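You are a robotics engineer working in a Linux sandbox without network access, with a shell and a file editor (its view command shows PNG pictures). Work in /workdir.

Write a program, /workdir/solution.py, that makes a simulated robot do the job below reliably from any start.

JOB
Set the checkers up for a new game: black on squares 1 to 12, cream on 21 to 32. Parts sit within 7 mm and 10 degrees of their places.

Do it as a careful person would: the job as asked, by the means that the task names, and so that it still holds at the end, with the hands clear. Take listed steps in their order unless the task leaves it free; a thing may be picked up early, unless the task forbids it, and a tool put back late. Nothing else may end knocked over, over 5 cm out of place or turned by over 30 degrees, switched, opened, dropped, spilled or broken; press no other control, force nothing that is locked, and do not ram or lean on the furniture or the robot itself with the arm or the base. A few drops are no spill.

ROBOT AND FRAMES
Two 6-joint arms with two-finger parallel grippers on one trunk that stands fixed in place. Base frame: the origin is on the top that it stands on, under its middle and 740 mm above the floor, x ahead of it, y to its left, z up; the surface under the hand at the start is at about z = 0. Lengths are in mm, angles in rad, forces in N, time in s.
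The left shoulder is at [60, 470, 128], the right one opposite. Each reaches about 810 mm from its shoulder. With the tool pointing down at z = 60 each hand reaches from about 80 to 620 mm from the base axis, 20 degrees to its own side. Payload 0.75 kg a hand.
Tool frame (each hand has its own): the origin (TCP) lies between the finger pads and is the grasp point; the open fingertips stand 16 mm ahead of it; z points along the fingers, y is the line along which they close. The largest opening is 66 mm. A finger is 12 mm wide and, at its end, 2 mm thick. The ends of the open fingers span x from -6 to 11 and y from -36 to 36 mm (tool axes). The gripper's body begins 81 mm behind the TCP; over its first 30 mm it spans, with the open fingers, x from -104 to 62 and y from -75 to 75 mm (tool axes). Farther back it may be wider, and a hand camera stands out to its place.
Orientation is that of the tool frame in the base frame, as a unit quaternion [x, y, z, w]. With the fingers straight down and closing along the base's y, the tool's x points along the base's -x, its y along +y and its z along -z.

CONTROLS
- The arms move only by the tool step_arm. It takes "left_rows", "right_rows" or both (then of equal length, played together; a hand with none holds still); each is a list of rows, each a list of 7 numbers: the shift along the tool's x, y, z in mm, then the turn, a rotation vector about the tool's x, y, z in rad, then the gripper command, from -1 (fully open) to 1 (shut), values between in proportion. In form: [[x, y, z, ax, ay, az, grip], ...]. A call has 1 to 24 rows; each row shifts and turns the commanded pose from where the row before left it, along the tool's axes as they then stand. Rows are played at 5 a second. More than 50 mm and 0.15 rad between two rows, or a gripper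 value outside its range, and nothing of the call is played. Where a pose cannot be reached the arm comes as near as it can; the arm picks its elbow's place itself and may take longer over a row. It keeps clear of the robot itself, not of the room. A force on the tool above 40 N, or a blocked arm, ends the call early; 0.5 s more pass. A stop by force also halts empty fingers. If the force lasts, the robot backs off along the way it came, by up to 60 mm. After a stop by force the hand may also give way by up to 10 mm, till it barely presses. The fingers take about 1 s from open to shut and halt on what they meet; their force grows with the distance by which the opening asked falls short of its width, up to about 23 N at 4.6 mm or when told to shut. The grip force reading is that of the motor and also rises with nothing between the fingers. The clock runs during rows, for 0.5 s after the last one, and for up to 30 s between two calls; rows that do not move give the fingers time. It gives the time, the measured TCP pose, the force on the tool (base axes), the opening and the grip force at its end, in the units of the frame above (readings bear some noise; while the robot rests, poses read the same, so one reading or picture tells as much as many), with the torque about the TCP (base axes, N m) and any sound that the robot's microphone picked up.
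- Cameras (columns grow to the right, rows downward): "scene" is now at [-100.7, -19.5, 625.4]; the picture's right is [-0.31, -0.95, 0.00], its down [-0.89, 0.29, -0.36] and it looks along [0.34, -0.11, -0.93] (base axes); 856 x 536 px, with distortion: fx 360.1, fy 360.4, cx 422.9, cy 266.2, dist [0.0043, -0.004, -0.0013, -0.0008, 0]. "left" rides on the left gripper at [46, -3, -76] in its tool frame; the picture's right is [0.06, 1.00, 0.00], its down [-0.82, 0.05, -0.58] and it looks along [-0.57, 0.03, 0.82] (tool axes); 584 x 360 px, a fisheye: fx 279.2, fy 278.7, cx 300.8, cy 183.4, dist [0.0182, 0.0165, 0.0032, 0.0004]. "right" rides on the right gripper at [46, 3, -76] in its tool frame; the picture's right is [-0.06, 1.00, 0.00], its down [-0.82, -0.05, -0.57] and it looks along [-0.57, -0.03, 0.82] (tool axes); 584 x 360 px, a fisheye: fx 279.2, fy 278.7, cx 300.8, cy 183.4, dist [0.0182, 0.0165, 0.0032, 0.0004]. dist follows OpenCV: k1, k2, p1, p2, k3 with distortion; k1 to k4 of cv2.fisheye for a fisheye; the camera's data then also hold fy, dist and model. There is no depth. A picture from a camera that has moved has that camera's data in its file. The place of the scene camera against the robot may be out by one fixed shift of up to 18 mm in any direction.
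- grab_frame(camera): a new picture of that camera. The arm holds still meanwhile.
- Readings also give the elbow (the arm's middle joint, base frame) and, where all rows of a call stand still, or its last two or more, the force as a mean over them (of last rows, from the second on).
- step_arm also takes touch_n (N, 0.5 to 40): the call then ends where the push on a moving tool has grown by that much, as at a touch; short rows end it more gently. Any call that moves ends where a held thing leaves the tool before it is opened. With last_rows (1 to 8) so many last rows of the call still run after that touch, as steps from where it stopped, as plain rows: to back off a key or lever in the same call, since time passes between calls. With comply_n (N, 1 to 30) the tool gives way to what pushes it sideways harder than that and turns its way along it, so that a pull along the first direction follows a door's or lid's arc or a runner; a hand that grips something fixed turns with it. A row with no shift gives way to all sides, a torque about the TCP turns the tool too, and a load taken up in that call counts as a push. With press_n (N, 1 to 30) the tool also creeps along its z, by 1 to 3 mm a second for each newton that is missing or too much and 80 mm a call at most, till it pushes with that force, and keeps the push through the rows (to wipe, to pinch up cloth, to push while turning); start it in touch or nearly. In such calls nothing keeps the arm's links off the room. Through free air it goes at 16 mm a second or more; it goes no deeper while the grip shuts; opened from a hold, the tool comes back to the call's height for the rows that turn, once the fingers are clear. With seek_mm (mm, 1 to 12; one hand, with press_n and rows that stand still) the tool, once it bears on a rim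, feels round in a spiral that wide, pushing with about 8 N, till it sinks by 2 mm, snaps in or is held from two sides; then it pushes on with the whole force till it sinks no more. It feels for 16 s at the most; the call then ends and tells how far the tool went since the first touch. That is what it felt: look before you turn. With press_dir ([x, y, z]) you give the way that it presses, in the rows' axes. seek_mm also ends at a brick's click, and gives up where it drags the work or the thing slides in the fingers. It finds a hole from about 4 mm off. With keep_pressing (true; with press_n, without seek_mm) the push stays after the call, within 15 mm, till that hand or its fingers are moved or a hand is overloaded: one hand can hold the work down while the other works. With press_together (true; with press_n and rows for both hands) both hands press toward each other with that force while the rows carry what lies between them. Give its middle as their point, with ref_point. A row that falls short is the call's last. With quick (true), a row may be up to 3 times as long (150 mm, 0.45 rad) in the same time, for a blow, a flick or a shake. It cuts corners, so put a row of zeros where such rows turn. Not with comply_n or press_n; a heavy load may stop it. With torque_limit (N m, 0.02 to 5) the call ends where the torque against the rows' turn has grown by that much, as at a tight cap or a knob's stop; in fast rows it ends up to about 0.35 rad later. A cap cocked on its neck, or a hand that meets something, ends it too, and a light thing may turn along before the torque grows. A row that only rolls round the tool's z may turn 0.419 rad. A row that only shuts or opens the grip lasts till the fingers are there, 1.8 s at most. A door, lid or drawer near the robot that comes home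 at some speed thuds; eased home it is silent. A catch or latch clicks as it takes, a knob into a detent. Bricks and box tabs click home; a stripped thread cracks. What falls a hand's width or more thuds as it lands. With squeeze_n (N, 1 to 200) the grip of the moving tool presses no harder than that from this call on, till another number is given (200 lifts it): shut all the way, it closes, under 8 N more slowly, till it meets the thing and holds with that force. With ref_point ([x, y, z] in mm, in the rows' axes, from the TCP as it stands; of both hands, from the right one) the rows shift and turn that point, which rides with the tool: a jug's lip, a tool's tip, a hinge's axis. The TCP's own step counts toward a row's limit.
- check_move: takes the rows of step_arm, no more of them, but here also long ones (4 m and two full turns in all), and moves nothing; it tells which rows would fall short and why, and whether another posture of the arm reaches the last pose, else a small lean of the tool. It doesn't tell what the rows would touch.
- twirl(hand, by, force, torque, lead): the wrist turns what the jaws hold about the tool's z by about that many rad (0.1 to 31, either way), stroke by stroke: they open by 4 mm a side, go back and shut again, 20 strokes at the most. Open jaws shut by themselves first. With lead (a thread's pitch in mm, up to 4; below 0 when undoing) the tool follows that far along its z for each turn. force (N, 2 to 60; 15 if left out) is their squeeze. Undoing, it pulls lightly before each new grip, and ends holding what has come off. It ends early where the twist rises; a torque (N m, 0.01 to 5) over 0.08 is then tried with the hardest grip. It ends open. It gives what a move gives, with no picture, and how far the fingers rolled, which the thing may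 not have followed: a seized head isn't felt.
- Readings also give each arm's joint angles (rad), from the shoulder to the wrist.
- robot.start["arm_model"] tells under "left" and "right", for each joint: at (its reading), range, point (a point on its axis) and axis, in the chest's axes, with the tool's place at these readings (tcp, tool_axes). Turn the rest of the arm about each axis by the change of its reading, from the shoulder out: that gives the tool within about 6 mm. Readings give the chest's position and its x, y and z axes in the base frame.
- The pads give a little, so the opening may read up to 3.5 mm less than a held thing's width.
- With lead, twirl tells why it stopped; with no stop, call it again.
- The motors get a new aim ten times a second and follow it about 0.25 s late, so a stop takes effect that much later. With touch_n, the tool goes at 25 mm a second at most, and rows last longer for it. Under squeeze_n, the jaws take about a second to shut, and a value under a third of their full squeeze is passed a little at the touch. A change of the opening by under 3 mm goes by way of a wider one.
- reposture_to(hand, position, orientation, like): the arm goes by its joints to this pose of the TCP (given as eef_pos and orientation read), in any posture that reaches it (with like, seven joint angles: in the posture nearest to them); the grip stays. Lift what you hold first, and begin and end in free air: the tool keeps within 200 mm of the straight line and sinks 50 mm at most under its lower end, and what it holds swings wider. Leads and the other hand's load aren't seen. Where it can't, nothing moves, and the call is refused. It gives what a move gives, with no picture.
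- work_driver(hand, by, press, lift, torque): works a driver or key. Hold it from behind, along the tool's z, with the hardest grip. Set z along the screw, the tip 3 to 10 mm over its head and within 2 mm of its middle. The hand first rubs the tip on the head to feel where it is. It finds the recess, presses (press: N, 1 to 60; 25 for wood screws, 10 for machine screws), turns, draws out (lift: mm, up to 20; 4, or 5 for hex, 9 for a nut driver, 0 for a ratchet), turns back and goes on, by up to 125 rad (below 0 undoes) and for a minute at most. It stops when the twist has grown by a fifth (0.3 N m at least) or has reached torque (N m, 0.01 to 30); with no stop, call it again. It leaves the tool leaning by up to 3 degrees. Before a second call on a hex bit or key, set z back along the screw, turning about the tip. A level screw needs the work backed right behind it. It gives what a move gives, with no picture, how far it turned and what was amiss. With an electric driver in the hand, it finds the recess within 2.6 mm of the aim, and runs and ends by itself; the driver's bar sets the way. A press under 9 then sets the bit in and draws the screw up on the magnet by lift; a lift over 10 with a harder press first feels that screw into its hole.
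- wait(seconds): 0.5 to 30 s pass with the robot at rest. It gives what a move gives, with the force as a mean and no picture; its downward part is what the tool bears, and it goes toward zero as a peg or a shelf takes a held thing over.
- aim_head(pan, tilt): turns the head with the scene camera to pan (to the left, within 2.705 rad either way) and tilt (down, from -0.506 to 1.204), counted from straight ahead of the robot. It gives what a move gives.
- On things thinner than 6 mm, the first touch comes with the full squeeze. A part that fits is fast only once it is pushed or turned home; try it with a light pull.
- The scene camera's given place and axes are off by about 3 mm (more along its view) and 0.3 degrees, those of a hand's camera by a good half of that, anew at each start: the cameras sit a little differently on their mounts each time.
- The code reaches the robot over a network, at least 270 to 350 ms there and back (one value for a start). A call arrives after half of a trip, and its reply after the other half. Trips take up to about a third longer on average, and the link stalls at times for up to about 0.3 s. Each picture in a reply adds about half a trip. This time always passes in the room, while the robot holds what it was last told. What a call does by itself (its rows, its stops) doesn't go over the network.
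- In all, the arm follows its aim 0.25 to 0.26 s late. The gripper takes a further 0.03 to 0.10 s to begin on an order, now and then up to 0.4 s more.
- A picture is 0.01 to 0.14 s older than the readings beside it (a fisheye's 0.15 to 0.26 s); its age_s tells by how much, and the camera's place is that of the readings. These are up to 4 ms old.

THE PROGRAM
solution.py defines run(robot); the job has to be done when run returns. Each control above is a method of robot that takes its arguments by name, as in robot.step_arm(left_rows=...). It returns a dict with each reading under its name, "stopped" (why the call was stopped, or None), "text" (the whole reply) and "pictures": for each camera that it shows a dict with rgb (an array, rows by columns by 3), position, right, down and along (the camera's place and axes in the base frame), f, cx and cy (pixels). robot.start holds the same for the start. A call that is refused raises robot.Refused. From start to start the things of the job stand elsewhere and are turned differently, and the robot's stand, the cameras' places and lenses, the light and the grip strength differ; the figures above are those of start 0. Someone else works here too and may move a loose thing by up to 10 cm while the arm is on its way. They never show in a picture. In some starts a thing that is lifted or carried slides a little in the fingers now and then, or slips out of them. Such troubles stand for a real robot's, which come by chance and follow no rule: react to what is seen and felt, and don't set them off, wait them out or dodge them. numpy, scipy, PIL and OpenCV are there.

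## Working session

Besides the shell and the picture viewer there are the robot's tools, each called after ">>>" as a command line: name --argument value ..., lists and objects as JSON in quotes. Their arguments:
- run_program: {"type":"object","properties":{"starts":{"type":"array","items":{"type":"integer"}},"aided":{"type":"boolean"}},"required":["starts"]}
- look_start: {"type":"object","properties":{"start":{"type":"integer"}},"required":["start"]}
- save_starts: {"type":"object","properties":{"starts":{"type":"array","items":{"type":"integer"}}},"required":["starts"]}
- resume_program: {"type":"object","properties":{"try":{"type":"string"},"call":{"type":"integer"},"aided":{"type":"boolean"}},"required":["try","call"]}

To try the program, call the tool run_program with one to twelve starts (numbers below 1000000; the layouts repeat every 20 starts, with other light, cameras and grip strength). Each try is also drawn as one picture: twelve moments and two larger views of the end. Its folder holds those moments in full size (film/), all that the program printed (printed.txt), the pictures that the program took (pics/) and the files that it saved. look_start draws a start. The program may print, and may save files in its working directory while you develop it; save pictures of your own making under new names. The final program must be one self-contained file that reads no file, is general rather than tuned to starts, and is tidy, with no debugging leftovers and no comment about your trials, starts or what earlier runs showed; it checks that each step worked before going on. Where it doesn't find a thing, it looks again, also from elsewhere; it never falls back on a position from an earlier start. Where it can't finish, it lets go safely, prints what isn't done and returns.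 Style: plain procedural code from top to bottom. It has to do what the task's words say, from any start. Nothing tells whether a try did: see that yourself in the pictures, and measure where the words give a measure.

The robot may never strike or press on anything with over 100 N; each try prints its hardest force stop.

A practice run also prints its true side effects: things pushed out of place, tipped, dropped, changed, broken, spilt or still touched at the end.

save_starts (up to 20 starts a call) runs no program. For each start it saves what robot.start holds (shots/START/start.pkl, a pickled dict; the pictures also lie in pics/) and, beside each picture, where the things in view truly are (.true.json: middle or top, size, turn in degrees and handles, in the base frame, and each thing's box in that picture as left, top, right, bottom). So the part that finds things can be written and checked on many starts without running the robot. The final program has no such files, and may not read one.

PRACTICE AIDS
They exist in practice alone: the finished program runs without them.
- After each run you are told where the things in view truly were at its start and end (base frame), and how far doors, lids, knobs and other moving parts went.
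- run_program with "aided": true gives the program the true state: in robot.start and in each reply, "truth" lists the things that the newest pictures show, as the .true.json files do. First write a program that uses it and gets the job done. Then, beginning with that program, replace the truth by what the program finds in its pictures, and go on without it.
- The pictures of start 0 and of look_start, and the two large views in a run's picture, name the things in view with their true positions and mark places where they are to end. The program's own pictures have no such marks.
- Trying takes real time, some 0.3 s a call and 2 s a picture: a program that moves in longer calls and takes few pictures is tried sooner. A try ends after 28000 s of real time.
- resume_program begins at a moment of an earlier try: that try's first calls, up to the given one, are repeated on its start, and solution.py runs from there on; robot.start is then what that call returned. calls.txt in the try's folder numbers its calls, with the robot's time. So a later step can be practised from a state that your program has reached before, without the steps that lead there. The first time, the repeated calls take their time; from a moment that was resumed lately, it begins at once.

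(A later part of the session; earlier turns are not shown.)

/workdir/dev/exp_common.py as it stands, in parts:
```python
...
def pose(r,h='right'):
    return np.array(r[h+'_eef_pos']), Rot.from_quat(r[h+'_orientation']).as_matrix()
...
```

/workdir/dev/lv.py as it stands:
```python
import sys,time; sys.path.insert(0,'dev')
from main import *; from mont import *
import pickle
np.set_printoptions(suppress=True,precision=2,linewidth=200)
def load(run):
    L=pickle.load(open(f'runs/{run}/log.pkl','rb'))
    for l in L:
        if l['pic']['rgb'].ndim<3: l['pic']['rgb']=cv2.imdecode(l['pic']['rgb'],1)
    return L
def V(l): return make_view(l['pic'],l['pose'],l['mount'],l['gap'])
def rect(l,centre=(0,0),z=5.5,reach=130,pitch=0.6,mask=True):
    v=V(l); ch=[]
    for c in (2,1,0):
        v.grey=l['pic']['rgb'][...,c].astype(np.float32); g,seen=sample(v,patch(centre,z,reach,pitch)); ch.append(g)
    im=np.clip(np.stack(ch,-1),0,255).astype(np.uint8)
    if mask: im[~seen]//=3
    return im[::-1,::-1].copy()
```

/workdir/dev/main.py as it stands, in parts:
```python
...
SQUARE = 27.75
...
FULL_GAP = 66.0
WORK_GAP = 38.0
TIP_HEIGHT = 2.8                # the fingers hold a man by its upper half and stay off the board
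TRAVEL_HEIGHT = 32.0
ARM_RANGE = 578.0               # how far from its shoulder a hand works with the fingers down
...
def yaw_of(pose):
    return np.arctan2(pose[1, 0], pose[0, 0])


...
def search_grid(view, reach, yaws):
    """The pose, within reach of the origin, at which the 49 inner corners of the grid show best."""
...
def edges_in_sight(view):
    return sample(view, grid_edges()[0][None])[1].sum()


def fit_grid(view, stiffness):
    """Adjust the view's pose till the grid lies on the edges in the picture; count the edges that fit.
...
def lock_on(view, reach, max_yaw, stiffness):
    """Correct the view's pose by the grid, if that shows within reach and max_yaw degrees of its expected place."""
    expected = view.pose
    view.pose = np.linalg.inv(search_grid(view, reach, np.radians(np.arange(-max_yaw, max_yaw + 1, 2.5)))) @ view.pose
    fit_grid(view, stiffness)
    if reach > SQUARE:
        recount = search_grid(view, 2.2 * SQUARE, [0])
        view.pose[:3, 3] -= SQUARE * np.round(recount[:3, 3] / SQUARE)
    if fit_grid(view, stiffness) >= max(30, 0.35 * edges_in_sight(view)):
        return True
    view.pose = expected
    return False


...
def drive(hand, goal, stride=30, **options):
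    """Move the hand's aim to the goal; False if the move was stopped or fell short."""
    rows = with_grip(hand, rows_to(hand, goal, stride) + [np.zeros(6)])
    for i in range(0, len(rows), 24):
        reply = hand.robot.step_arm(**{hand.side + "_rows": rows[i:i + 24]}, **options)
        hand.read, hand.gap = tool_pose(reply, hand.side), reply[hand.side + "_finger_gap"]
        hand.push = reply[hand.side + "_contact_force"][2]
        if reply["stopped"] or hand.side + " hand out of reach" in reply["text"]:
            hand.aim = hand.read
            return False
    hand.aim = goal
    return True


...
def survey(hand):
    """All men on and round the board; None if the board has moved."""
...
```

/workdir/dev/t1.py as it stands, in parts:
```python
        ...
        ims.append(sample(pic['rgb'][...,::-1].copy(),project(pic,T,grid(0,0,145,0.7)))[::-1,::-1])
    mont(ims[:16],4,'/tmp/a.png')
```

```bash
cd /workdir; python - <<'E'
s=open('dev/main.py').read()
s=s.replace("""    if reach > SQUARE:
        recount = search_grid(view, 2.2 * SQUARE, [0])
        view.pose[:3, 3] -= SQUARE * np.round(recount[:3, 3] / SQUARE)
""","""    recount = search_grid(view, 2.2 * SQUARE, [0])
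    view.pose[:3, 3] -= SQUARE * np.round(recount[:3, 3] / SQUARE)
""")
s=s.replace("""reply = hand.robot.step_arm(**{hand.side + "_rows": rows[i:i + 24]}, **options)""","""reply = hand.robot.step_arm(**{hand.side + "_rows": rows[i:i + 24]}, squeeze_n=SQUEEZE, **options)""")
s=s.replace("""WORK_GAP = 38.0
""","""WORK_GAP = 38.0
SQUEEZE = 4.0                   # in N; a light grip leaves the board where it is
""")
open('dev/main.py','w').write(s)
E
for r in "318 346" "424 433"; do set -- $r; awk -v a=$1 -v b=$2 '$1>=a && $1<=b' runs/022_start44/trace.txt | cut -c1-175; echo; done | tail -62
```

```text
332    find_on_edge 1 = []
332   find_men [  0.   0. -18.] = [b(-64.8,166.4,-18|0.85,0.33) c(29.4,-142.6,-18|0.77,0.62) c(-119.9,209.1,-18|0.57,0.26) b(23.0,241.9,-18|0.56,0.27)]
332   bare 170,-100 170,-50 170,0 170,50 170,100 50,170 0,170 -50,-170
332 < survey  = [c(-97.5,-66.3,0|0.79,0.49) c(-95.8,44.5,0|0.77,0.45) c(-70.0,-94.0,0|0.75,0.48) c(-42.3,42.0,0|0.73,0.41) b(40.8,-96.9,0|0.72,0.53) b(69.8,-68.4,0|0.71,0.62) 
332  whats_left 1 = square 3 lacks its black man; square 21 lacks its cream man; square 28 lacks its cream man; a man is astray on the board
332  next_move  = [b(94.8,17.1,6|0.58,0.52) [97.1 13.9  0. ]]
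332 > pick_up  b(94.8,17.1,6|0.58,0.52)
333    choose_yaw  [94.8 17.1  5.5] = 0.00
334   drive [168.8  73.5 -53.2] -> at [95.  14.8 32. ] tip 31.7 lag [ 0.2 -2.3 -0. ] tilt [ 0.2 -0.8] gap 37.7 push -0.8 
334   > sight_man  b(94.8,17.1,6|0.58,0.52)
335     look #61  n 102 at [94.1 15.4 32.3] tip 32.2 dshift [-0.9  0.6  0.7] twist [-0.8  2.1 -0.8]
335     find_men [94.8 17.1  5.5] = [b(68.4,-9.5,6|0.73,0.60) b(95.0,16.2,6|0.69,0.43) b(68.3,42.5,6|0.64,0.29)]
335      as_expected [b(68.4,-9.5,6|0.73,0.60) b(95.0,16.2,6|0.69,0.43) b(68.3,42.5,6|0.64,0.29)] [95.  16.2  5.5] = True
335   < sight_man  = True
335   > descend  [95.  16.2  5.5] 14.00 0.00
336     drive [  1.    0.9 -12.7] -> at [95.6 17.1 21.6] tip 21.5 lag [ 0.7 -1.4  1.6] tilt [-0.1 -0.4] gap 37.7 push 1.8 
337     drive [-0.5 -0.9 -5.2] -> at [97.5 17.2 18.2] tip 18.0 lag [ 3.2 -0.4  3.4] tilt [ 0.4 -0.4] gap 37.7 push 2.9 
338     drive [-2.5 -1.  -2.8] -> at [94.8 16.2 14.2] tip 14.0 lag [ 2.9 -0.4  2.3] tilt [ 0.3 -0.5] gap 37.7 push 2.1 
338   < descend  = True
338   > sight_man  b(95.0,16.2,6|0.58,0.43)
339     look #62  n 96 at [94.8 15.9 13.9] tip 13.7 dshift [ 0.  -0.4 -0.2] twist [-0.8  2.2 -0.9]
339     find_men [95.  16.2  5.5] = [b(68.4,-9.2,6|0.68,0.56) b(68.4,42.5,6|0.61,0.28) b(94.5,16.4,6|0.60,0.41)]
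339      as_expected [b(68.4,-9.2,6|0.68,0.56) b(68.4,42.5,6|0.61,0.28) b(94.5,16.4,6|0.60,0.41)] [94.5 16.4  5.5] = True
339   < sight_man  = True
339   > descend  [94.5 16.4  5.5] 8.30 0.00
340     drive [-0.3  0.6 -3.8] -> at [94.3 16.8 11.5] tip 11.3 lag [2.7 0.  3.4] tilt [ 0.3 -0.4] gap 37.7 push 3.8 
341     drive [ 0.2 -0.4 -2.1] -> at [94.3 16.5  9.6] tip 9.4 lag [2.5 0.1 3.6] tilt [ 0.3 -0.4] gap 37.7 push 3.6 
342     drive [ 0.   0.  -1.1] -> at [94.1 16.4  8.1] tip 7.9 lag [2.3 0.  3.2] tilt [ 0.3 -0.4] gap 37.7 push 2.6 
342   < descend  = True
343   drive [0.6 0.6 3. ] -> at [94.  16.5  7.1] tip 7.0 lag [ 1.7 -0.4 -0.7] tilt [ 0.5 -0.3] gap 37.7 push 1.1 
344   drive [0. 0. 0.] -> at [93.8 16.6  6.9] tip 6.9 lag [ 1.5 -0.3 -0.9] tilt [ 0.5 -0.3] gap 0.0 push 1.0 
345   drive [0. 0. 0.] -> at [93.7 16.7  6.6] tip 6.5 lag [ 1.4 -0.2 -1.2] tilt [ 0.5 -0.3] gap 38.0 push 1.0 
345 < pick_up  = False
345 > survey 
346   drive [ 3.4  3.3 20.1] -> at [96.5 18.9 20.1] tip 19.5 lag [ 0.7 -1.4 -7.9] tilt [2. 1.] gap 38.0 push -3.0 

424   look #81  n 207 at [ -2.6 -55.3  81.8] tip 81.4 dshift [ 0.9 -0.7 -0.8] twist [-0.7  2.3 -0.8]
426   drive [-70.9   0.7   0.8] -> at [-73.4 -53.8  84.4] tip 84.1 lag [ 1.7  1.  -0.6] tilt [ 0.  -0.6] gap 65.8 push -0.4 
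427   look #82  n 249 at [-71.6 -55.1  84.7] tip 83.9 dshift [ 1.5 -1.1  0.6] twist [-1.5  2.2 -0.8]
427   find_men [0. 0. 0.] = [c(-95.8,44.3,0|0.78,0.44) c(-97.5,-66.3,0|0.78,0.47) c(-40.6,-69.4,0|0.78,0.44) c(-70.2,-94.0,0|0.75,0.44) c(-42.3,42.0,0|0.74,0.44) b(69.6,-68.3,
427    find_on_edge 1 = []
427   > inspect  b(96.6,-39.7,0|0.44,0.14)
428     drive [190.2  16.6 -40.6] -> at [112.2 -42.9  43.4] tip 42.8 lag [-4.4 -3.2 -1.6] tilt [-0.5 -0.9] gap 65.8 push -0.2 
429     look #83  n 68 at [110.3 -41.6  43.2] tip 42.9 dshift [-2.2  1.5 -0.1] twist [-0.3  2.5 -0.8]
429     find_men [ 96.6 -39.7   0. ] = [b(70.4,-67.8,0|0.80,0.58) b(96.8,-39.3,0|0.72,0.43) b(70.4,-11.7,0|0.54,0.38)]
429   < inspect  = [c(-95.8,44.3,0|0.78,0.44) c(-97.5,-66.3,0|0.78,0.47) c(-40.6,-69.4,0|0.78,0.44) c(-70.2,-94.0,0|0.75,0.44) c(-42.3,42.0,0|0.74,0.44) b(69.6,-68.3,0|0.73,0.
429   find_men [  0.   0. -18.] = [b(-64.8,166.4,-18|0.87,0.40) b(23.3,242.1,-18|0.60,0.29) c(-119.6,209.6,-18|0.58,0.40)]
429   bare 170,-100 170,-50 170,0 170,50 170,100 50,170 0,170 -50,-170 -0,-170 50,-170
429 < survey  = [c(-95.8,44.3,0|0.78,0.44) c(-97.5,-66.3,0|0.78,0.47) c(-40.6,-69.4,0|0.78,0.44) c(-70.2,-94.0,0|0.75,0.44) c(-42.3,42.0,0|0.74,0.44) b(69.6,-68.3,0|0.73,0.63)
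429  whats_left 1 = square 28 lacks its cream man
429  next_move  = [c(-119.6,209.6,-18|0.58,0.40) [-69.4  69.4   0. ]]
429 > pick_up  c(-119.6,209.6,-18|0.58,0.40)
430    choose_yaw  [-119.6  209.6  -18. ] = 0.00
431   drive [-234.5  247.4  -12.9] -> at [-118.7  205.5   27.6] tip 27.2 lag [ 1.  -4.1 -4.4] tilt [-0.3 -1. ] gap 37.9 push -1.3 
431   > sight_man  c(-119.6,209.6,-18|0.58,0.40)
432     look #84  n 22 at [-118.4  205.8   27.5] tip 27.1 dshift [0. 0. 0.] twist [-0.3  2.5 -0.8]
432     find_men [-119.6  209.6  -18. ] = [c(-131.9,259.1,-18|0.29,0.12)]
432   < sight_man  = False
432 < pick_up  = False
432 > survey 
433   drive [ 0.4  2.9 20.1] -> at [-117.   207.3   34.3] tip 34.1 lag [  2.2  -5.1 -17.8] tilt [ 0.3 -0.3] gap 37.9 push -3.8 
```

```bash
cd /workdir; grep -c "< survey.*,6|" runs/022*/trace.txt runs/021*/trace.txt | tr '\n' ' '; cat dev/main.py dev/debug.py > solution.py
```

```text
runs/022_start41/trace.txt:0 runs/022_start42/trace.txt:0 runs/022_start44/trace.txt:1 runs/022_start46/trace.txt:0 runs/022_start52/trace.txt:0 runs/022_start56/trace.txt:0 runs/021_start0/trace.txt:0 runs/021_start11/trace.txt:0 runs/021_start14/trace.txt:0 runs/021_start5/trace.txt:0 runs/021_start8/trace.txt:0 
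```

>>> run_program --starts '[60,64,65,67,69,73,74,79]'

```text
start 60: the program ran to its end; ended at 547 s after 387 calls; force stops 0; side effects: none; picture: runs/027_start60/film.png
truly, at the start (base frame, mm): checker middle [351.0, -262.0, 21.0], turned 4.0 degrees; checker middle [351.0, -206.0, 21.0], turned -68.0 degrees; checker middle [352.0, -151.0, 21.0], turned -33.0 degrees; checker middle [351.0, -95.0, 21.0], turned -170.0 degrees; checker middle [323.0, -178.0, 21.0], turned -28.0 degrees; checker middle [323.0, -123.0, 21.0], turned 18.0 degrees; checker middle [324.0, -68.0, 21.0], turned 91.0 degrees; checker middle [156.0, -234.0, 21.0], turned 104.0 degrees; checker middle [157.0, -178.0, 21.0], turned -132.0 degrees; checker middle [158.0, -123.0, 21.0], turned -86.0 degrees; checker middle [158.0, -68.0, 21.0], turned -5.0 degrees; checker middle [184.0, -262.0, 21.0], turned -61.0 degrees; checker middle [184.0, -151.0, 21.0], turned -107.0 degrees; checker middle [212.0, -178.0, 21.0], turned -17.0 degrees; checker middle [214.0, -68.0, 21.0], turned -79.0 degrees; checker middle [270.0, -234.0, 21.0], turned -128.0 degrees
truly, at the end (base frame, mm): checker middle [354.0, -262.0, 21.0], turned 2.0 degrees; checker middle [355.0, -207.0, 21.0], turned -70.0 degrees; checker middle [358.0, -151.0, 21.0], turned -35.0 degrees; checker middle [359.0, -96.0, 21.0], turned -172.0 degrees; checker middle [329.0, -178.0, 21.0], turned -30.0 degrees; checker middle [331.0, -123.0, 21.0], turned 16.0 degrees; checker middle [333.0, -67.0, 21.0], turned 89.0 degrees; checker middle [160.0, -228.0, 21.0], turned 102.0 degrees; checker middle [163.0, -172.0, 21.0], turned -134.0 degrees; checker middle [165.0, -117.0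, 21.0], turned -87.0 degrees; checker middle [167.0, -62.0, 21.0], turned -7.0 degrees; checker middle [186.0, -256.0, 21.0], turned -63.0 degrees; checker middle [190.0, -146.0, 21.0], turned -109.0 degrees; checker middle [218.0, -174.0, 21.0], turned -19.0 degrees; checker middle [223.0, -64.0, 21.0], turned -81.0 degrees; checker middle [298.0, -263.0, 21.0], turned -39.0 degrees
The checkers are set up.
calls 387 surveys 4 picks 10 fails 1 cpu 64

start 64: the program ran to its end; ended at 580 s after 434 calls; force stops 0; side effects: none; picture: runs/027_start64/film.png
truly, at the start (base frame, mm): checker middle [351.0, -262.0, 21.0], turned 4.0 degrees; checker middle [351.0, -206.0, 21.0], turned -68.0 degrees; checker middle [351.0, -151.0, 21.0], turned -33.0 degrees; checker middle [351.0, -95.0, 21.0], turned -170.0 degrees; checker middle [323.0, -179.0, 21.0], turned -28.0 degrees; checker middle [323.0, -123.0, 21.0], turned 18.0 degrees; checker middle [324.0, -68.0, 21.0], turned 91.0 degrees; checker middle [156.0, -234.0, 21.0], turned 104.0 degrees; checker middle [157.0, -179.0, 21.0], turned -132.0 degrees; checker middle [158.0, -123.0, 21.0], turned -86.0 degrees; checker middle [158.0, -68.0, 21.0], turned -5.0 degrees; checker middle [184.0, -262.0, 21.0], turned -61.0 degrees; checker middle [184.0, -151.0, 21.0], turned -107.0 degrees; checker middle [212.0, -179.0, 21.0], turned -17.0 degrees; checker middle [214.0, -68.0, 21.0], turned -79.0 degrees; checker middle [270.0, -234.0, 21.0], turned -128.0 degrees
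truly, at the end (base frame, mm): checker middle [354.0, -247.0, 21.0], turned 6.0 degrees; checker middle [352.0, -191.0, 21.0], turned -66.0 degrees; checker middle [351.0, -136.0, 21.0], turned -31.0 degrees; checker middle [349.0, -81.0, 21.0], turned -168.0 degrees; checker middle [324.0, -165.0, 21.0], turned -26.0 degrees; checker middle [322.0, -109.0, 21.0], turned 20.0 degrees; checker middle [320.0, -54.0, 21.0], turned 93.0 degrees; checker middle [158.0, -225.0, 21.0], turned 106.0 degrees; checker middle [158.0, -170.0, 21.0], turned -130.0 degrees; checker middle [156.0, -115.0, 21.0], turned -84.0 degrees; checker middle [154.0, -59.0, 21.0], turned -3.0 degrees; checker middle [187.0, -252.0, 21.0], turned -59.0 degrees; checker middle [183.0, -141.0, 21.0], turned -105.0 degrees; checker middle [213.0, -168.0, 21.0], turned -15.0 degrees; checker middle [211.0, -57.0, 21.0], turned -77.0 degrees; checker middle [301.0, -253.0, 21.0], turned -35.0 degrees
The checkers are set up.
calls 434 surveys 5 picks 10 fails 2 cpu 74

start 65: the program ran to its end; ended at 498 s after 354 calls; force stops 0; side effects: none; picture: runs/027_start65/film.png
truly, at the start (base frame, mm): checker middle [351.0, -262.0, 21.0], turned 4.0 degrees; checker middle [351.0, -206.0, 21.0], turned -68.0 degrees; checker middle [351.0, -151.0, 21.0], turned -33.0 degrees; checker middle [351.0, -95.0, 21.0], turned -170.0 degrees; checker middle [323.0, -179.0, 21.0], turned -28.0 degrees; checker middle [323.0, -123.0, 21.0], turned 18.0 degrees; checker middle [324.0, -68.0, 21.0], turned 91.0 degrees; checker middle [156.0, -234.0, 21.0], turned 104.0 degrees; checker middle [157.0, -179.0, 21.0], turned -132.0 degrees; checker middle [158.0, -123.0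, 21.0], turned -86.0 degrees; checker middle [158.0, -68.0, 21.0], turned -5.0 degrees; checker middle [184.0, -262.0, 21.0], turned -61.0 degrees; checker middle [184.0, -151.0, 21.0], turned -107.0 degrees; checker middle [212.0, -179.0, 21.0], turned -17.0 degrees; checker middle [214.0, -68.0, 21.0], turned -79.0 degrees; checker middle [270.0, -234.0, 21.0], turned -128.0 degrees
truly, at the end (base frame, mm): checker middle [351.0, -261.0, 21.0], turned 3.0 degrees; checker middle [352.0, -206.0, 21.0], turned -69.0 degrees; checker middle [354.0, -151.0, 21.0], turned -34.0 degrees; checker middle [355.0, -95.0, 21.0], turned -172.0 degrees; checker middle [325.0, -178.0, 21.0], turned -29.0 degrees; checker middle [326.0, -122.0, 21.0], turned 16.0 degrees; checker middle [328.0, -67.0, 21.0], turned 90.0 degrees; checker middle [157.0, -228.0, 21.0], turned 102.0 degrees; checker middle [159.0, -173.0, 21.0], turned -133.0 degrees; checker middle [161.0, -118.0, 21.0], turned -87.0 degrees; checker middle [163.0, -62.0, 21.0], turned -7.0 degrees; checker middle [183.0, -257.0, 21.0], turned -63.0 degrees; checker middle [186.0, -146.0, 21.0], turned -108.0 degrees; checker middle [214.0, -175.0, 21.0], turned -18.0 degrees; checker middle [219.0, -64.0, 21.0], turned -81.0 degrees; checker middle [294.0, -261.0, 21.0], turned -38.0 degrees
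The checkers are set up.
calls 354 surveys 3 picks 9 fails 0 cpu 54

start 67: the program ran to its end; ended at 531 s after 389 calls; force stops 0; side effects: none; picture: runs/027_start67/film.png
truly, at the start (base frame, mm): checker middle [351.0, -312.0, 21.0], turned 4.0 degrees; checker middle [351.0, -256.0, 21.0], turned -68.0 degrees; checker middle [351.0, -201.0, 21.0], turned -33.0 degrees; checker middle [351.0, -145.0, 21.0], turned -170.0 degrees; checker middle [323.0, -229.0, 21.0], turned -28.0 degrees; checker middle [323.0, -173.0, 21.0], turned 18.0 degrees; checker middle [324.0, -118.0, 21.0], turned 91.0 degrees; checker middle [156.0, -284.0, 21.0], turned 104.0 degrees; checker middle [157.0, -229.0, 21.0], turned -132.0 degrees; checker middle [158.0, -173.0, 21.0], turned -86.0 degrees; checker middle [158.0, -118.0, 21.0], turned -5.0 degrees; checker middle [184.0, -312.0, 21.0], turned -61.0 degrees; checker middle [184.0, -201.0, 21.0], turned -107.0 degrees; checker middle [212.0, -229.0, 21.0], turned -17.0 degrees; checker middle [214.0, -118.0, 21.0], turned -79.0 degrees; checker middle [270.0, -284.0, 21.0], turned -128.0 degrees
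truly, at the end (base frame, mm): checker middle [355.0, -324.0, 21.0], turned 5.0 degrees; checker middle [354.0, -268.0, 21.0], turned -67.0 degrees; checker middle [354.0, -213.0, 21.0], turned -32.0 degrees; checker middle [353.0, -157.0, 21.0], turned -169.0 degrees; checker middle [326.0, -241.0, 21.0], turned -27.0 degrees; checker middle [325.0, -185.0, 21.0], turned 19.0 degrees; checker middle [325.0, -130.0, 21.0], turned 92.0 degrees; checker middle [160.0, -299.0, 21.0], turned 105.0 degrees; checker middle [160.0, -243.0, 21.0], turned -131.0 degrees; checker middle [160.0, -188.0, 21.0], turned -85.0 degrees; checker middle [159.0, -133.0, 21.0], turned -4.0 degrees; checker middle [188.0, -326.0, 21.0], turned -60.0 degrees; checker middle [186.0, -215.0, 21.0], turned -106.0 degrees; checker middle [215.0, -243.0, 21.0], turned -16.0 degrees; checker middle [215.0, -132.0, 21.0], turned -78.0 degrees; checker middle [296.0, -326.0, 21.0], turned -34.0 degrees
The checkers are set up.
calls 389 surveys 4 picks 9 fails 2 cpu 65

start 69: the program ran to its end; ended at 480 s after 366 calls; force stops 0; side effects: none; picture: runs/027_start69/film.png
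truly, at the start (base frame, mm): checker middle [351.0, -262.0, 21.0], turned 4.0 degrees; checker middle [351.0, -206.0, 21.0], turned -68.0 degrees; checker middle [351.0, -151.0, 21.0], turned -33.0 degrees; checker middle [351.0, -95.0, 21.0], turned -170.0 degrees; checker middle [323.0, -179.0, 21.0], turned -28.0 degrees; checker middle [323.0, -123.0, 21.0], turned 18.0 degrees; checker middle [324.0, -68.0, 21.0], turned 91.0 degrees; checker middle [156.0, -234.0, 21.0], turned 104.0 degrees; checker middle [157.0, -179.0, 21.0], turned -132.0 degrees; checker middle [158.0, -123.0, 21.0], turned -86.0 degrees; checker middle [158.0, -68.0, 21.0], turned -5.0 degrees; checker middle [184.0, -262.0, 21.0], turned -61.0 degrees; checker middle [184.0, -151.0, 21.0], turned -107.0 degrees; checker middle [212.0, -179.0, 21.0], turned -17.0 degrees; checker middle [214.0, -68.0, 21.0], turned -79.0 degrees; checker middle [270.0, -234.0, 21.0], turned -128.0 degrees
truly, at the end (base frame, mm): checker middle [351.0, -266.0, 21.0], turned 3.0 degrees; checker middle [352.0, -210.0, 21.0], turned -69.0 degrees; checker middle [354.0, -155.0, 21.0], turned -34.0 degrees; checker middle [355.0, -100.0, 21.0], turned -171.0 degrees; checker middle [325.0, -182.0, 21.0], turned -29.0 degrees; checker middle [326.0, -127.0, 21.0], turned 17.0 degrees; checker middle [328.0, -71.0, 21.0], turned 90.0 degrees; checker middle [157.0, -234.0, 21.0], turned 103.0 degrees; checker middle [160.0, -178.0, 21.0], turned -133.0 degrees; checker middle [161.0, -123.0, 21.0], turned -87.0 degrees; checker middle [162.0, -68.0, 21.0], turned -7.0 degrees; checker middle [184.0, -262.0, 21.0], turned -63.0 degrees; checker middle [186.0, -151.0, 21.0], turned -108.0 degrees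; checker middle [214.0, -180.0, 21.0], turned -18.0 degrees; checker middle [218.0, -69.0, 21.0], turned -80.0 degrees; checker middle [295.0, -267.0, 21.0], turned -38.0 degrees
The checkers are set up.
calls 366 surveys 3 picks 9 fails 0 cpu 53

start 73: the program ran to its end; ended at 488 s after 357 calls; force stops 0; side effects: none; picture: runs/027_start73/film.png
truly, at the start (base frame, mm): checker middle [351.0, -262.0, 21.0], turned 4.0 degrees; checker middle [351.0, -206.0, 21.0], turned -68.0 degrees; checker middle [351.0, -151.0, 21.0], turned -33.0 degrees; checker middle [351.0, -95.0, 21.0], turned -170.0 degrees; checker middle [323.0, -179.0, 21.0], turned -28.0 degrees; checker middle [323.0, -123.0, 21.0], turned 18.0 degrees; checker middle [324.0, -68.0, 21.0], turned 91.0 degrees; checker middle [156.0, -234.0, 21.0], turned 104.0 degrees; checker middle [157.0, -179.0, 21.0], turned -132.0 degrees; checker middle [158.0, -123.0, 21.0], turned -86.0 degrees; checker middle [158.0, -68.0, 21.0], turned -5.0 degrees; checker middle [184.0, -262.0, 21.0], turned -61.0 degrees; checker middle [184.0, -151.0, 21.0], turned -107.0 degrees; checker middle [212.0, -179.0, 21.0], turned -17.0 degrees; checker middle [214.0, -68.0, 21.0], turned -79.0 degrees; checker middle [270.0, -234.0, 21.0], turned -128.0 degrees
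truly, at the end (base frame, mm): checker middle [339.0, -255.0, 21.0], turned 3.0 degrees; checker middle [340.0, -200.0, 21.0], turned -69.0 degrees; checker middle [342.0, -144.0, 21.0], turned -34.0 degrees; checker middle [343.0, -89.0, 21.0], turned -171.0 degrees; checker middle [313.0, -171.0, 21.0], turned -29.0 degrees; checker middle [314.0, -116.0, 21.0], turned 16.0 degrees; checker middle [316.0, -61.0, 21.0], turned 90.0 degrees; checker middle [145.0, -223.0, 21.0], turned 102.0 degrees; checker middle [147.0, -167.0, 21.0], turned -133.0 degrees; checker middle [149.0, -112.0, 21.0], turned -87.0 degrees; checker middle [150.0, -57.0, 21.0], turned -7.0 degrees; checker middle [171.0, -251.0, 21.0], turned -63.0 degrees; checker middle [174.0, -140.0, 21.0], turned -108.0 degrees; checker middle [202.0, -169.0, 21.0], turned -18.0 degrees; checker middle [206.0, -58.0, 21.0], turned -80.0 degrees; checker middle [284.0, -257.0, 21.0], turned -39.0 degrees
The checkers are set up.
calls 357 surveys 3 picks 9 fails 0 cpu 56

start 74: the program ran to its end; ended at 494 s after 366 calls; force stops 0; side effects: none; picture: runs/027_start74/film.png
truly, at the start (base frame, mm): checker middle [351.0, -262.0, 21.0], turned 4.0 degrees; checker middle [351.0, -206.0, 21.0], turned -68.0 degrees; checker middle [352.0, -151.0, 21.0], turned -33.0 degrees; checker middle [351.0, -95.0, 21.0], turned -170.0 degrees; checker middle [323.0, -178.0, 21.0], turned -28.0 degrees; checker middle [323.0, -123.0, 21.0], turned 18.0 degrees; checker middle [324.0, -68.0, 21.0], turned 91.0 degrees; checker middle [156.0, -234.0, 21.0], turned 104.0 degrees; checker middle [157.0, -178.0, 21.0], turned -132.0 degrees; checker middle [158.0, -123.0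, 21.0], turned -86.0 degrees; checker middle [158.0, -68.0, 21.0], turned -5.0 degrees; checker middle [184.0, -262.0, 21.0], turned -61.0 degrees; checker middle [184.0, -151.0, 21.0], turned -107.0 degrees; checker middle [212.0, -178.0, 21.0], turned -17.0 degrees; checker middle [214.0, -68.0, 21.0], turned -79.0 degrees; checker middle [270.0, -234.0, 21.0], turned -128.0 degrees
truly, at the end (base frame, mm): checker middle [351.0, -250.0, 21.0], turned 4.0 degrees; checker middle [351.0, -194.0, 21.0], turned -68.0 degrees; checker middle [352.0, -139.0, 21.0], turned -33.0 degrees; checker middle [352.0, -84.0, 21.0], turned -170.0 degrees; checker middle [324.0, -167.0, 21.0], turned -28.0 degrees; checker middle [324.0, -111.0, 21.0], turned 18.0 degrees; checker middle [324.0, -56.0, 21.0], turned 91.0 degrees; checker middle [156.0, -222.0, 21.0], turned 104.0 degrees; checker middle [158.0, -166.0, 21.0], turned -132.0 degrees; checker middle [158.0, -111.0, 21.0], turned -86.0 degrees; checker middle [158.0, -55.0, 21.0], turned -5.0 degrees; checker middle [184.0, -249.0, 21.0], turned -61.0 degrees; checker middle [184.0, -139.0, 21.0], turned -107.0 degrees; checker middle [213.0, -166.0, 21.0], turned -17.0 degrees; checker middle [214.0, -56.0, 21.0], turned -79.0 degrees; checker middle [295.0, -251.0, 21.0], turned -37.0 degrees
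The checkers are set up.
calls 366 surveys 3 picks 9 fails 0 cpu 54

start 79: the program ran to its end; ended at 487 s after 364 calls; force stops 0; side effects: none; picture: runs/027_start79/film.png
truly, at the start (base frame, mm): checker middle [351.0, -262.0, 21.0], turned 4.0 degrees; checker middle [351.0, -206.0, 21.0], turned -68.0 degrees; checker middle [352.0, -151.0, 21.0], turned -33.0 degrees; checker middle [351.0, -95.0, 21.0], turned -170.0 degrees; checker middle [323.0, -178.0, 21.0], turned -28.0 degrees; checker middle [323.0, -123.0, 21.0], turned 18.0 degrees; checker middle [324.0, -68.0, 21.0], turned 91.0 degrees; checker middle [156.0, -234.0, 21.0], turned 104.0 degrees; checker middle [157.0, -178.0, 21.0], turned -132.0 degrees; checker middle [158.0, -123.0, 21.0], turned -86.0 degrees; checker middle [158.0, -68.0, 21.0], turned -5.0 degrees; checker middle [184.0, -262.0, 21.0], turned -61.0 degrees; checker middle [184.0, -151.0, 21.0], turned -107.0 degrees; checker middle [212.0, -178.0, 21.0], turned -17.0 degrees; checker middle [214.0, -68.0, 21.0], turned -79.0 degrees; checker middle [270.0, -234.0, 21.0], turned -128.0 degrees
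truly, at the end (base frame, mm): checker middle [348.0, -284.0, 21.0], turned 6.0 degrees; checker middle [347.0, -228.0, 21.0], turned -66.0 degrees; checker middle [346.0, -173.0, 21.0], turned -31.0 degrees; checker middle [344.0, -118.0, 21.0], turned -169.0 degrees; checker middle [319.0, -201.0, 21.0], turned -26.0 degrees; checker middle [317.0, -146.0, 21.0], turned 19.0 degrees; checker middle [316.0, -91.0, 21.0], turned 93.0 degrees; checker middle [153.0, -261.0, 21.0], turned 105.0 degrees; checker middle [153.0, -206.0, 21.0], turned -130.0 degrees; checker middle [152.0, -150.0, 21.0], turned -84.0 degrees; checker middle [150.0, -95.0, 21.0], turned -4.0 degrees; checker middle [181.0, -288.0, 21.0], turned -60.0 degrees; checker middle [178.0, -177.0, 21.0], turned -105.0 degrees; checker middle [208.0, -204.0, 21.0], turned -15.0 degrees; checker middle [206.0, -93.0, 21.0], turned -78.0 degrees; checker middle [294.0, -288.0, 21.0], turned -36.0 degrees
The checkers are set up.
calls 364 surveys 3 picks 9 fails 0 cpu 54
```

```bash
cd /workdir; python dev/sum.py 027 | cut -c1-200
```

```text
== runs/027_start60 The checkers are set up. | calls 387 surveys 4 picks 10 fails 1 cpu 64
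   303   < sight_man  = False
   303 < pick_up  = False
   kicks 1.0:6 3.2:1 2.9:1 1.7:2 1.0:2 2.1:2 2.3:4 0.8:4 -17.8:7 | err 1.6 3.0 0.5 0.6 1.1 0.4 0.4 1.3 1.0
== runs/027_start64 The checkers are set up. | calls 434 surveys 5 picks 10 fails 2 cpu 74
   147   !! stopped: stopped in row 7 (right hand): the held thing left the tool; the commanded pose is now the measured one
   147 < put_down  = False
   176 < put_down  = False
   kicks 1.8:2 3.5:4 2.4:3 1.3:2 1.4:0 2.0:4 2.3:1 2.8:1 1.9:1 -19.0:5 | err 1.0 0.7 3.2 1.4 1.1 1.8 0.6 0.9 0.9
== runs/027_start65 The checkers are set up. | calls 354 surveys 3 picks 9 fails 0 cpu 54
   kicks 2.6:4 1.9:2 2.1:2 3.5:4 1.9:7 2.0:4 0.8:5 2.4:3 -17.8:1 | err 0.6 0.8 1.5 1.3 1.6 1.0 0.5 0.4 0.7
== runs/027_start67 The checkers are set up. | calls 389 surveys 4 picks 9 fails 2 cpu 65
   263   look #45 LOST n 96 at [ 40.1 -41.9   8.5] tip 8.4 dshift [0. 0. 0.] twist [-0.7 -2.2  0.4]
   263 < put_down  = False
   305      as_expected [b(41.7,-40.8,0|0.80,0.60) b(69.0,-65.1,0|0.61,0.40) b(68.6,-11.3,0|0.47,0.34)] [ 41.7 -40.8   0. ] = False
   305   < sight_man  = False
   305 < put_down  = False
   kicks 2.1:3 1.8:6 2.7:1 3.1:2 2.4:4 3.1:3 2.6:3 2.4:3 -18.6:2 | err 0.1 0.4 2.9 0.6 0.7 3.4 0.7 1.1
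== runs/027_start69 The checkers are set up. | calls 366 surveys 3 picks 9 fails 0 cpu 53
   kicks 2.4:0 1.1:4 1.9:1 2.0:3 1.5:9 2.1:4 2.0:6 1.7:8 -18.0:3 | err 0.8 1.7 0.1 1.5 0.9 1.2 0.2 0.3 0.3
== runs/027_start73 The checkers are set up. | calls 357 surveys 3 picks 9 fails 0 cpu 56
   kicks 2.3:0 3.0:1 1.8:2 3.1:1 3.5:1 1.5:15 1.5:3 1.0:9 -17.7:1 | err 0.3 0.3 0.9 0.7 1.2 0.3 1.2 0.3 1.6
== runs/027_start74 The checkers are set up. | calls 366 surveys 3 picks 9 fails 0 cpu 54
   kicks 1.2:6 1.5:3 2.7:1 2.5:4 1.9:1 2.8:6 2.3:2 2.8:8 -18.4:1 | err 2.1 0.8 0.5 0.1 0.4 1.1 0.9 0.7 0.4
== runs/027_start79 The checkers are set up. | calls 364 surveys 3 picks 9 fails 0 cpu 54
   kicks 0.5:7 0.1:3 1.7:6 2.3:5 1.8:7 1.7:6 1.7:8 2.0:3 -18.0:3 | err 1.4 0.3 1.0 1.9 1.0 0.7 0.6 0.4 1.6
```

```bash
cd /workdir; sh(){ echo "== $1"; awk -v a=$2 -v b=$3 '$1>=a && $1<=b' runs/$1/trace.txt | grep -v "as_expected\|whats_left\|choose_yaw" | cut -c1-165; }; sh 027_start60 300 303; sh 027_start64 142 147; sh 027_start64 170 177 | tail -12; sh 027_start67 257 263; sh 027_start67 296 305
```

```text
== 027_start60
300   look #53  n 246 at [-76.7 -58.3  83.3] tip 82.8 dshift [-0.7 -2.1  0.7] twist [1.4 0.5 1.3]
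300   find_men [0. 0. 0.] = [c(-97.5,-66.3,0|0.82,0.56) c(-95.8,44.6,0|0.80,0.47) c(-41.5,-68.9,0|0.80,0.48) c(-70.2,-93.9,0|0.79,0.50) c(-42.4,41.0,0|0.78,0.44) b(6
300    find_on_edge 1 = []
300   find_men [  0.   0. -18.] = [c(-96.0,182.6,-18|0.68,0.42) b(-19.2,258.5,-18|0.35,0.12)]
300   bare 170,-100 170,50 170,100 50,170 0,170 -100,-170 50,-170
300 < survey  = [c(-97.5,-66.3,0|0.82,0.56) c(-95.8,44.6,0|0.80,0.47) c(-41.5,-68.9,0|0.80,0.48) c(-70.2,-93.9,0|0.79,0.50) c(-42.4,41.0,0|0.78,0.44) b(69.9,-69.2,0|
300  next_move  = [c(-96.0,182.6,-18|0.68,0.42) [-69.4 -41.6   0. ]]
300 > pick_up  c(-96.0,182.6,-18|0.68,0.42)
302   drive [-20.5 239.6 -53.7] -> at [-95.5 178.6  28.6] tip 28.3 lag [ 0.5 -4.  -3.4] tilt [ 0.4 -0.8] gap 37.8 push -1.5 
302   > sight_man  c(-96.0,182.6,-18|0.68,0.42)
303     look #54  n 49 at [-95.2 178.8  28.6] tip 28.2 dshift [0. 0. 0.] twist [1.4 0.5 1.3]
303     find_men [-96.  182.6 -18. ] = [c(-126.2,171.5,-18|0.84,0.61)]
303   < sight_man  = False
303 < pick_up  = False
303 > survey 
== 027_start64
142   drive [0.3 0.6 3. ] -> at [13.7 99.6  1.4] tip 1.2 lag [ 0.8 -2.5 -2.3] tilt [ 0.5 -0.4] gap 38.5 push 0.1 
143   drive [0. 0. 0.] -> at [14.4 99.1  1.5] tip 1.3 lag [ 1.5 -3.  -2.3] tilt [ 0.4 -0.5] gap 20.3 push 0.8 
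144   drive [ 1.8  3.7 20.1] -> at [ 14.9 100.7  11.4] tip 11.3 lag [  0.2  -5.2 -12.4] tilt [0.8 0.4] gap 20.3 push -4.2 
145   drive [0.  0.  8.2] -> at [ 14.9 100.7  19.2] tip 19.1 lag [  0.2  -5.2 -12.8] tilt [0.8 0.4] gap 20.3 push -5.1 
145 < pick_up  = True
145 > put_down  [41.6 69.4  0. ]
147   !! stopped: stopped in row 7 (right hand): the held thing left the tool; the commanded pose is now the measured one
147   drive [ 46.9 -36.5   0. ] -> at [32.3 88.8 30.4] tip 30.1 lag [0. 0. 0.] tilt [-1.4 -1.8] gap 10.9 push 0.6 STOPPED
147 < put_down  = False
147 > survey 
173     find_men [97.3 71.5  0. ] = [b(97.2,71.6,0|0.60,0.35)]
173   < inspect  = [c(-96.0,44.6,0|0.82,0.53) c(42.8,-38.5,0|0.80,0.53) c(-96.2,99.9,0|0.79,0.50) c(-70.1,17.0,0|0.79,0.49) c(-97.5,-66.3,0|0.79,0.52) c(-39.4,100.1,
173   find_men [  0.   0. -18.] = [c(19.9,-155.0,-18|0.82,0.64) c(-128.3,144.8,-18|0.71,0.46) b(15.3,175.9,-18|0.65,0.27)]
173   bare -50,170 -100,-170 -50,-170
173 < survey  = [c(-96.0,44.6,0|0.82,0.53) c(42.8,-38.5,0|0.80,0.53) c(-96.2,99.9,0|0.79,0.50) c(-70.1,17.0,0|0.79,0.49) c(-97.5,-66.3,0|0.79,0.52) c(-39.4,100.1,0|0
173  next_move  = [b(15.6,99.9,0|0.46,0.50) [97.1 13.9  0. ]]
173 > put_down  [97.1 13.9  0. ]
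175   drive [ -3.2 -56.2 -13.5] -> at [116.3  15.9  24.1] tip 24.0 lag [-0.8  2.  -7.9] tilt [-0.9 -0.3] gap 0.0 push -0.4 
176   look #33  n 69 at [114.8  16.4  23.9] tip 23.8 dshift [-1.7  0.7 -0.7] twist [-0.9  2.5 -1.1]
176 < put_down  = False
176 > survey 
177   drive [ 2.   2.2 20.1] -> at [116.2  17.8  42.8] tip 42.7 lag [-1.3  1.  -8.6] tilt [0.9 1.6] gap 0.0 push -1.1 
== 027_start67
257   look #44  n 100 at [ 59.5 -45.1  31.5] tip 31.4 dshift [-0.9 -2.9  0.1] twist [-0.7 -2.2  0.4]
257   find_men [ 41.6 -41.6   0. ] = [b(41.3,8.6,0|0.25,0.19) b(37.8,-91.8,0|0.25,0.19)]
257    held_offset  view [0. 0. 0.] = [-0.7 -0.1 -0. ]
258   drive [-19.8   3.   -0.1] -> at [ 42.7 -42.3  28.4] tip 28.2 lag [ 1.8 -0.8 -3.6] tilt [-0.4 -0.5] gap 20.6 push -1.0 
258   > descend  [ 41.  -41.5   0. ] 8.50 0.00
259     drive [ -1.8   0.8 -13.8] -> at [ 41.7 -40.4  22.1] tip 22.0 lag [2.5 0.4 3.9] tilt [0.4 0.2] gap 20.6 push 2.8 
260     drive [-0.8 -1.2 -9.5] -> at [ 40.6 -41.   12.6] tip 12.5 lag [2.2 0.9 3.9] tilt [0.4 0.2] gap 20.4 push 2.1 
261     drive [ 0.3 -0.5 -2.8] -> at [ 41.  -41.2   9.9] tip 9.8 lag [2.2 1.3 4. ] tilt [0.6 0.2] gap 20.4 push 3.7 
262     drive [-0.  -0.4 -1.3] -> at [ 40.4 -41.6   8.3] tip 8.2 lag [1.6 1.3 3.7] tilt [0.6 0.2] gap 20.4 push 2.3 
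262   < descend  = True
263   look #45 LOST n 96 at [ 40.1 -41.9   8.5] tip 8.4 dshift [0. 0. 0.] twist [-0.7 -2.2  0.4]
263 < put_down  = False
263 > survey 
== 027_start67
296     drive [-1.8 -2.2 -7.1] -> at [ 40.4 -41.4  11.5] tip 11.4 lag [1.8 0.6 4. ] tilt [0.5 0.1] gap 20.4 push 2.7 
297     drive [ 1.1 -0.  -2. ] -> at [ 41.5 -41.4   8.9] tip 8.8 lag [1.8 0.6 3.5] tilt [0.5 0.1] gap 20.4 push 3.2 
297   < descend  = True
298   look #56  n 103 at [ 41.8 -40.9   8.8] tip 8.7 dshift [-0.   0.4  0. ] twist [-0.5 -2.   0.6]
298    held_offset  view [-0.2 -0.1 -0. ] = [-0.5 -0.2 -0. ]
298   > descend  [ 41.4 -41.1   0. ] 2.80 -0.79
299     drive [-0.4 -0.1 -4.1] -> at [ 41.9 -40.9   5.2] tip 5.1 lag [2.6 0.8 3.9] tilt [0.3 0.3] gap 20.4 push 2.6 
300     drive [ 0.   0.  -1.6] -> at [ 41.8 -40.8   3.2] tip 3.1 lag [2.5 0.9 3.5] tilt [0.3 0.3] gap 20.4 push 3.3 
300   < descend  = True
301   drive [0.8 0.7 3. ] -> at [ 41.6 -41.1   3.1] tip 3.0 lag [ 1.5 -0.   0.4] tilt [0.3 0.2] gap 20.4 push 0.0 
302   drive [0. 0. 0.] -> at [ 41.4 -41.1   3. ] tip 2.9 lag [ 1.2 -0.1  0.3] tilt [0.2 0.2] gap 37.1 push 0.2 
303   drive [ 4.8  4.  20.2] -> at [ 45.  -38.2  20.1] tip 18.8 lag [ 0.1 -1.2 -2.8] tilt [2.8 2.5] gap 37.1 push -1.8 
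304   drive [0.  0.  9.1] -> at [ 41.6 -40.7  25.3] tip 24.2 lag [-3.4 -3.7 -6.7] tilt [2.4 2.1] gap 37.1 push -5.4 
304   > sight_man  b(41.6,-41.6,0|0.73,0.50)
305     look #57  n 127 at [ 42.4 -41.   25.9] tip 24.8 dshift [ 0.6 -0.1  0.2] twist [-0.5 -2.1  0.5]
305     find_men [ 41.6 -41.6   0. ] = [b(41.7,-40.8,0|0.80,0.60) b(69.0,-65.1,0|0.61,0.40) b(68.6,-11.3,0|0.47,0.34)]
305   < sight_man  = False
305 < put_down  = False
305 > survey 
```

```bash
cd /workdir; grep -o "^ *[0-9]* *\(find_men\|< survey\).*" runs/027_start67/trace.txt | grep -o "^ *[0-9]*\|b(\(6[5-9]\|7[0-3]\)\.[0-9],-\(6\|7\)[0-9.]*,[^)]*)" | tr '\n' ' ' | sed -E 's/( +[0-9]+)+( +[0-9]+ b)/\2/g' | cut -c1-900; echo; cat > dev/t29.py <<'E'
from lv import *
L=load('027_start67')
ims=[L[i]['pic']['rgb'][...,::-1] for i in (44,45,56,57)]
cv2.imwrite('/tmp/a.png',np.vstack([np.hstack(ims[:2]),np.hstack(ims[2:])]))
v=V(L[45]); e=v.pose.copy()
g=search_grid(v,18,np.radians(np.arange(-7.5,8,2.5))); print(g[:2,3],yaw_of(g)); v.pose=np.linalg.inv(g)@v.pose
print(fit_grid(v,10),(v.pose-e)[:3,3]); print(search_grid(v,2.2*SQUARE,[0])[:2,3]); print(fit_grid(v,10),edges_in_sight(v))
E
python dev/t29.py
```

```text
 210 b(69.5,-66.0,0|0.68,0.43) 286 b(69.6,-65.8,0|0.57,0.42) 290 b(69.6,-65.8,0|0.57,0.42) 305 b(69.0,-65.1,0|0.61,0.40) 328 b(69.6,-66.0,0|0.71,0.48) 330 b(70.6,-65.4,0|0.72,0.55) 330 b(69.6,-66.0,0|0.71,0.48) 386 b(69.7,-66.0,0|0.70,0.52) 386 b(69.7,-66.0,0|0.70,0.52) 

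[ 0.   -2.31] 0.0
76 [0.12 0.46 0.17]
[-27.75 -27.75]
76 95
```

View /tmp/a.png

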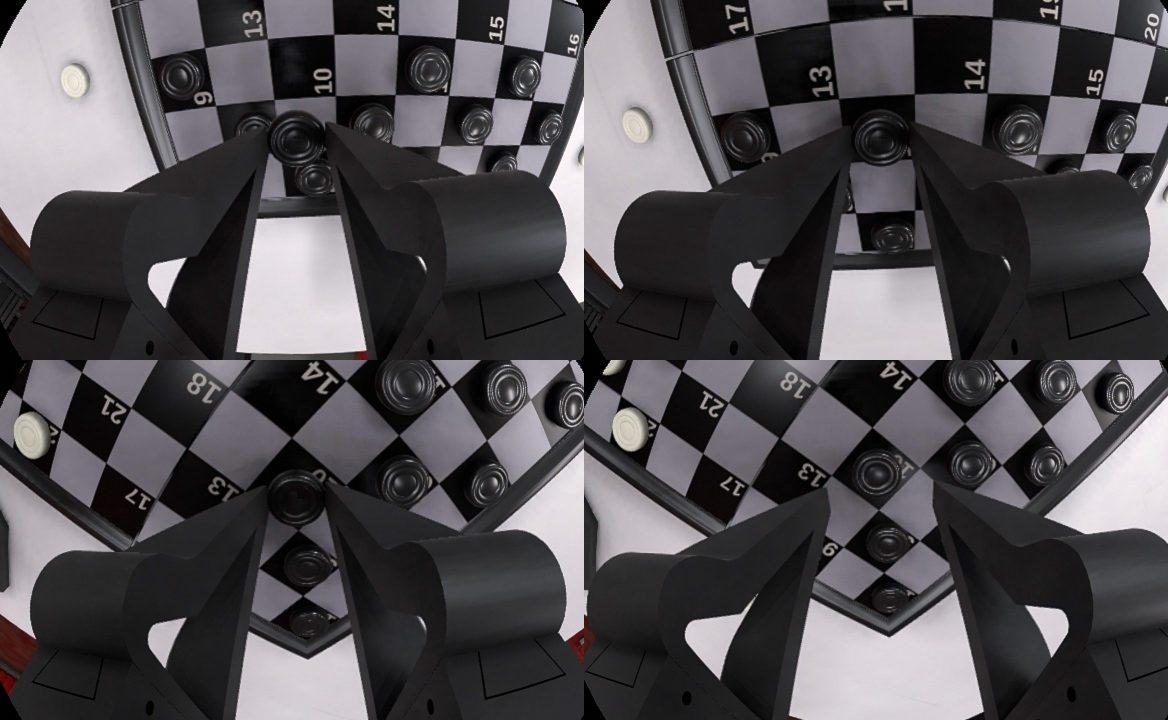

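```bash
cd /workdir; cat > dev/rel.py <<'E'
import sys,glob,re
import numpy as np
np.set_printoptions(suppress=True,precision=1,linewidth=200)
vec=lambda s:np.array([float(x) for x in s.split()])
rows=[]
for d in sorted(sum([glob.glob('runs/'+a+'*') for a in sys.argv[1:]],[])):
    T=open(d+'/trace.txt').read().split('\n'); prev=None; rel=None
    for t in T:
        m=re.search(r'choose_yaw.*= (-?[\d.]+)',t)
        if m: yaw=float(m.group(1))
        m=re.search(r'> put_down +\[([^\]]*)\]',t)
        if m: tgt=vec(m.group(1))
        m=re.search(r'> descend +\[([^\]]*)\]',t)
        if m: spot=vec(m.group(1))
        m=re.search(r'drive \[([^\]]*)\] -> at \[([^\]]*)\] tip (-?[\d.]+) .* gap ([\d.]+) push (-?[\d.]+)',t)
        if m:
            cur=(vec(m.group(2)),float(m.group(3)),float(m.group(4)),float(m.group(5)))
            if prev and not vec(m.group(1)).any() and prev[2]>30 and 15<cur[2]<23: grip=cur[1]
            if prev and not vec(m.group(1)).any() and prev[2]<23 and 30<cur[2]<45: rel=(prev,cur)
            prev=cur
        m=re.search(r'dshift \[([^\]]*)\]',t)
        if m: ds=vec(m.group(1))
        m=re.search(r'as_expected.*\] \[([^\]]*)\] = ',t)
        if m: last=vec(m.group(1))
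        if '< put_down  = True' in t:
            e=(last-tgt)[:2]; rows.append((np.hypot(*e),d[5:],e,(rel[0][0]-spot)[:2],(rel[1][0]-rel[0][0])[:2],ds[:2],grip,rel[0][1],yaw))
rows.sort(key=lambda r:-r[0])
print('n',len(rows),'rms %.2f'%np.sqrt(np.mean([r[0]**2 for r in rows])))
for r in rows[:7]: print('%.1f %s err %s hand off %s moved on opening %s dshift %s grip %.1f release %.1f yaw %.1f'%r)
E
python dev/rel.py 027; python dev/rel.py 022 015; python dev/kick.py 027 | head -13
```

```text
n 71 rms 1.21
3.4 027_start67 err [0.1 3.4] hand off [-0.3 -0.5] moved on opening [-0.5 -0.4] dshift [0.7 4.1] grip 3.1 release 3.7 yaw 0.0
3.2 027_start64 err [ 2.2 -2.3] hand off [ 1.6 -2. ] moved on opening [ 0.3 -0.1] dshift [ 0.5 -1. ] grip 2.4 release 3.2 yaw 1.6
3.0 027_start60 err [-0.2 -3. ] hand off [-0.3  0.8] moved on opening [-0.4  0.3] dshift [ 0.1 -3.8] grip 3.2 release 3.1 yaw 0.0
2.9 027_start67 err [-2.9  0.5] hand off [1.4 0.9] moved on opening [0.2 0. ] dshift [-4.3 -0.7] grip 2.7 release 2.4 yaw 1.6
2.1 027_start74 err [-2.1  0.3] hand off [-1.9  0. ] moved on opening [-0.1 -0.9] dshift [-0.1  0.1] grip 1.2 release 2.5 yaw 0.0
1.9 027_start79 err [1.3 1.4] hand off [0.8 1.3] moved on opening [-0.2 -0.3] dshift [0.2 0.2] grip 2.3 release 2.7 yaw 0.0
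1.8 027_start64 err [ 0.4 -1.8] hand off [ 1.3 -1.3] moved on opening [ 0.  -0.1] dshift [-1.  -0.3] grip 2.3 release 2.4 yaw 0.0
65 rms [2.  4.1] mean [-0.1  0. ]
  offx sd 0.66  r(kx) -0.07 r(ky) +0.03 r(|k|) -0.01 r(|v|,|k|) -0.03
  offy sd 0.85  r(kx) -0.02 r(ky) +0.08 r(|k|) -0.01 r(|v|,|k|) -0.18
   mvx sd 0.65  r(kx) +0.18 r(ky) -0.12 r(|k|) +0.00 r(|v|,|k|) +0.07
   mvy sd 0.63  r(kx) -0.03 r(ky) +0.46 r(|k|) -0.04 r(|v|,|k|) +0.11
     z sd 0.73  r(kx) -0.23 r(ky) -0.14 r(|k|) -0.37 r(|v|,|k|) -0.37
 tiltx sd 0.17  r(kx) +0.14 r(ky) +0.17 r(|k|) +0.16 r(|v|,|k|) +0.16
 tilty sd 0.28  r(kx) +0.00 r(ky) +0.05 r(|k|) -0.18 r(|v|,|k|) -0.27
   gap sd 0.18  r(kx) -0.00 r(ky) -0.08 r(|k|) +0.16 r(|v|,|k|) +0.16
   yaw sd 0.54  r(kx) +0.08 r(ky) +0.07 r(|k|) +0.14 r(|v|,|k|) -0.20
 cream sd 0.48  r(kx) +0.27 r(ky) +0.26 r(|k|) +0.06 r(|v|,|k|) +0.06
     X sd 24.02  r(kx) +0.08 r(ky) -0.10 r(|k|) -0.05 r(|v|,|k|) +0.01
     Y sd 59.29  r(kx) -0.05 r(ky) -0.06 r(|k|) -0.05 r(|v|,|k|) -0.22Traceback (most recent call last):
  File "/workdir/dev/rel.py", line 26, in <module>
    e=(last-tgt)[:2]; rows.append((np.hypot(*e),d[5:],e,(rel[0][0]-spot)[:2],(rel[1][0]-rel[0][0])[:2],ds[:2],grip,rel[0][1],yaw))
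                                                         ~~~^^^
TypeError: 'NoneType' object is not subscriptable
```

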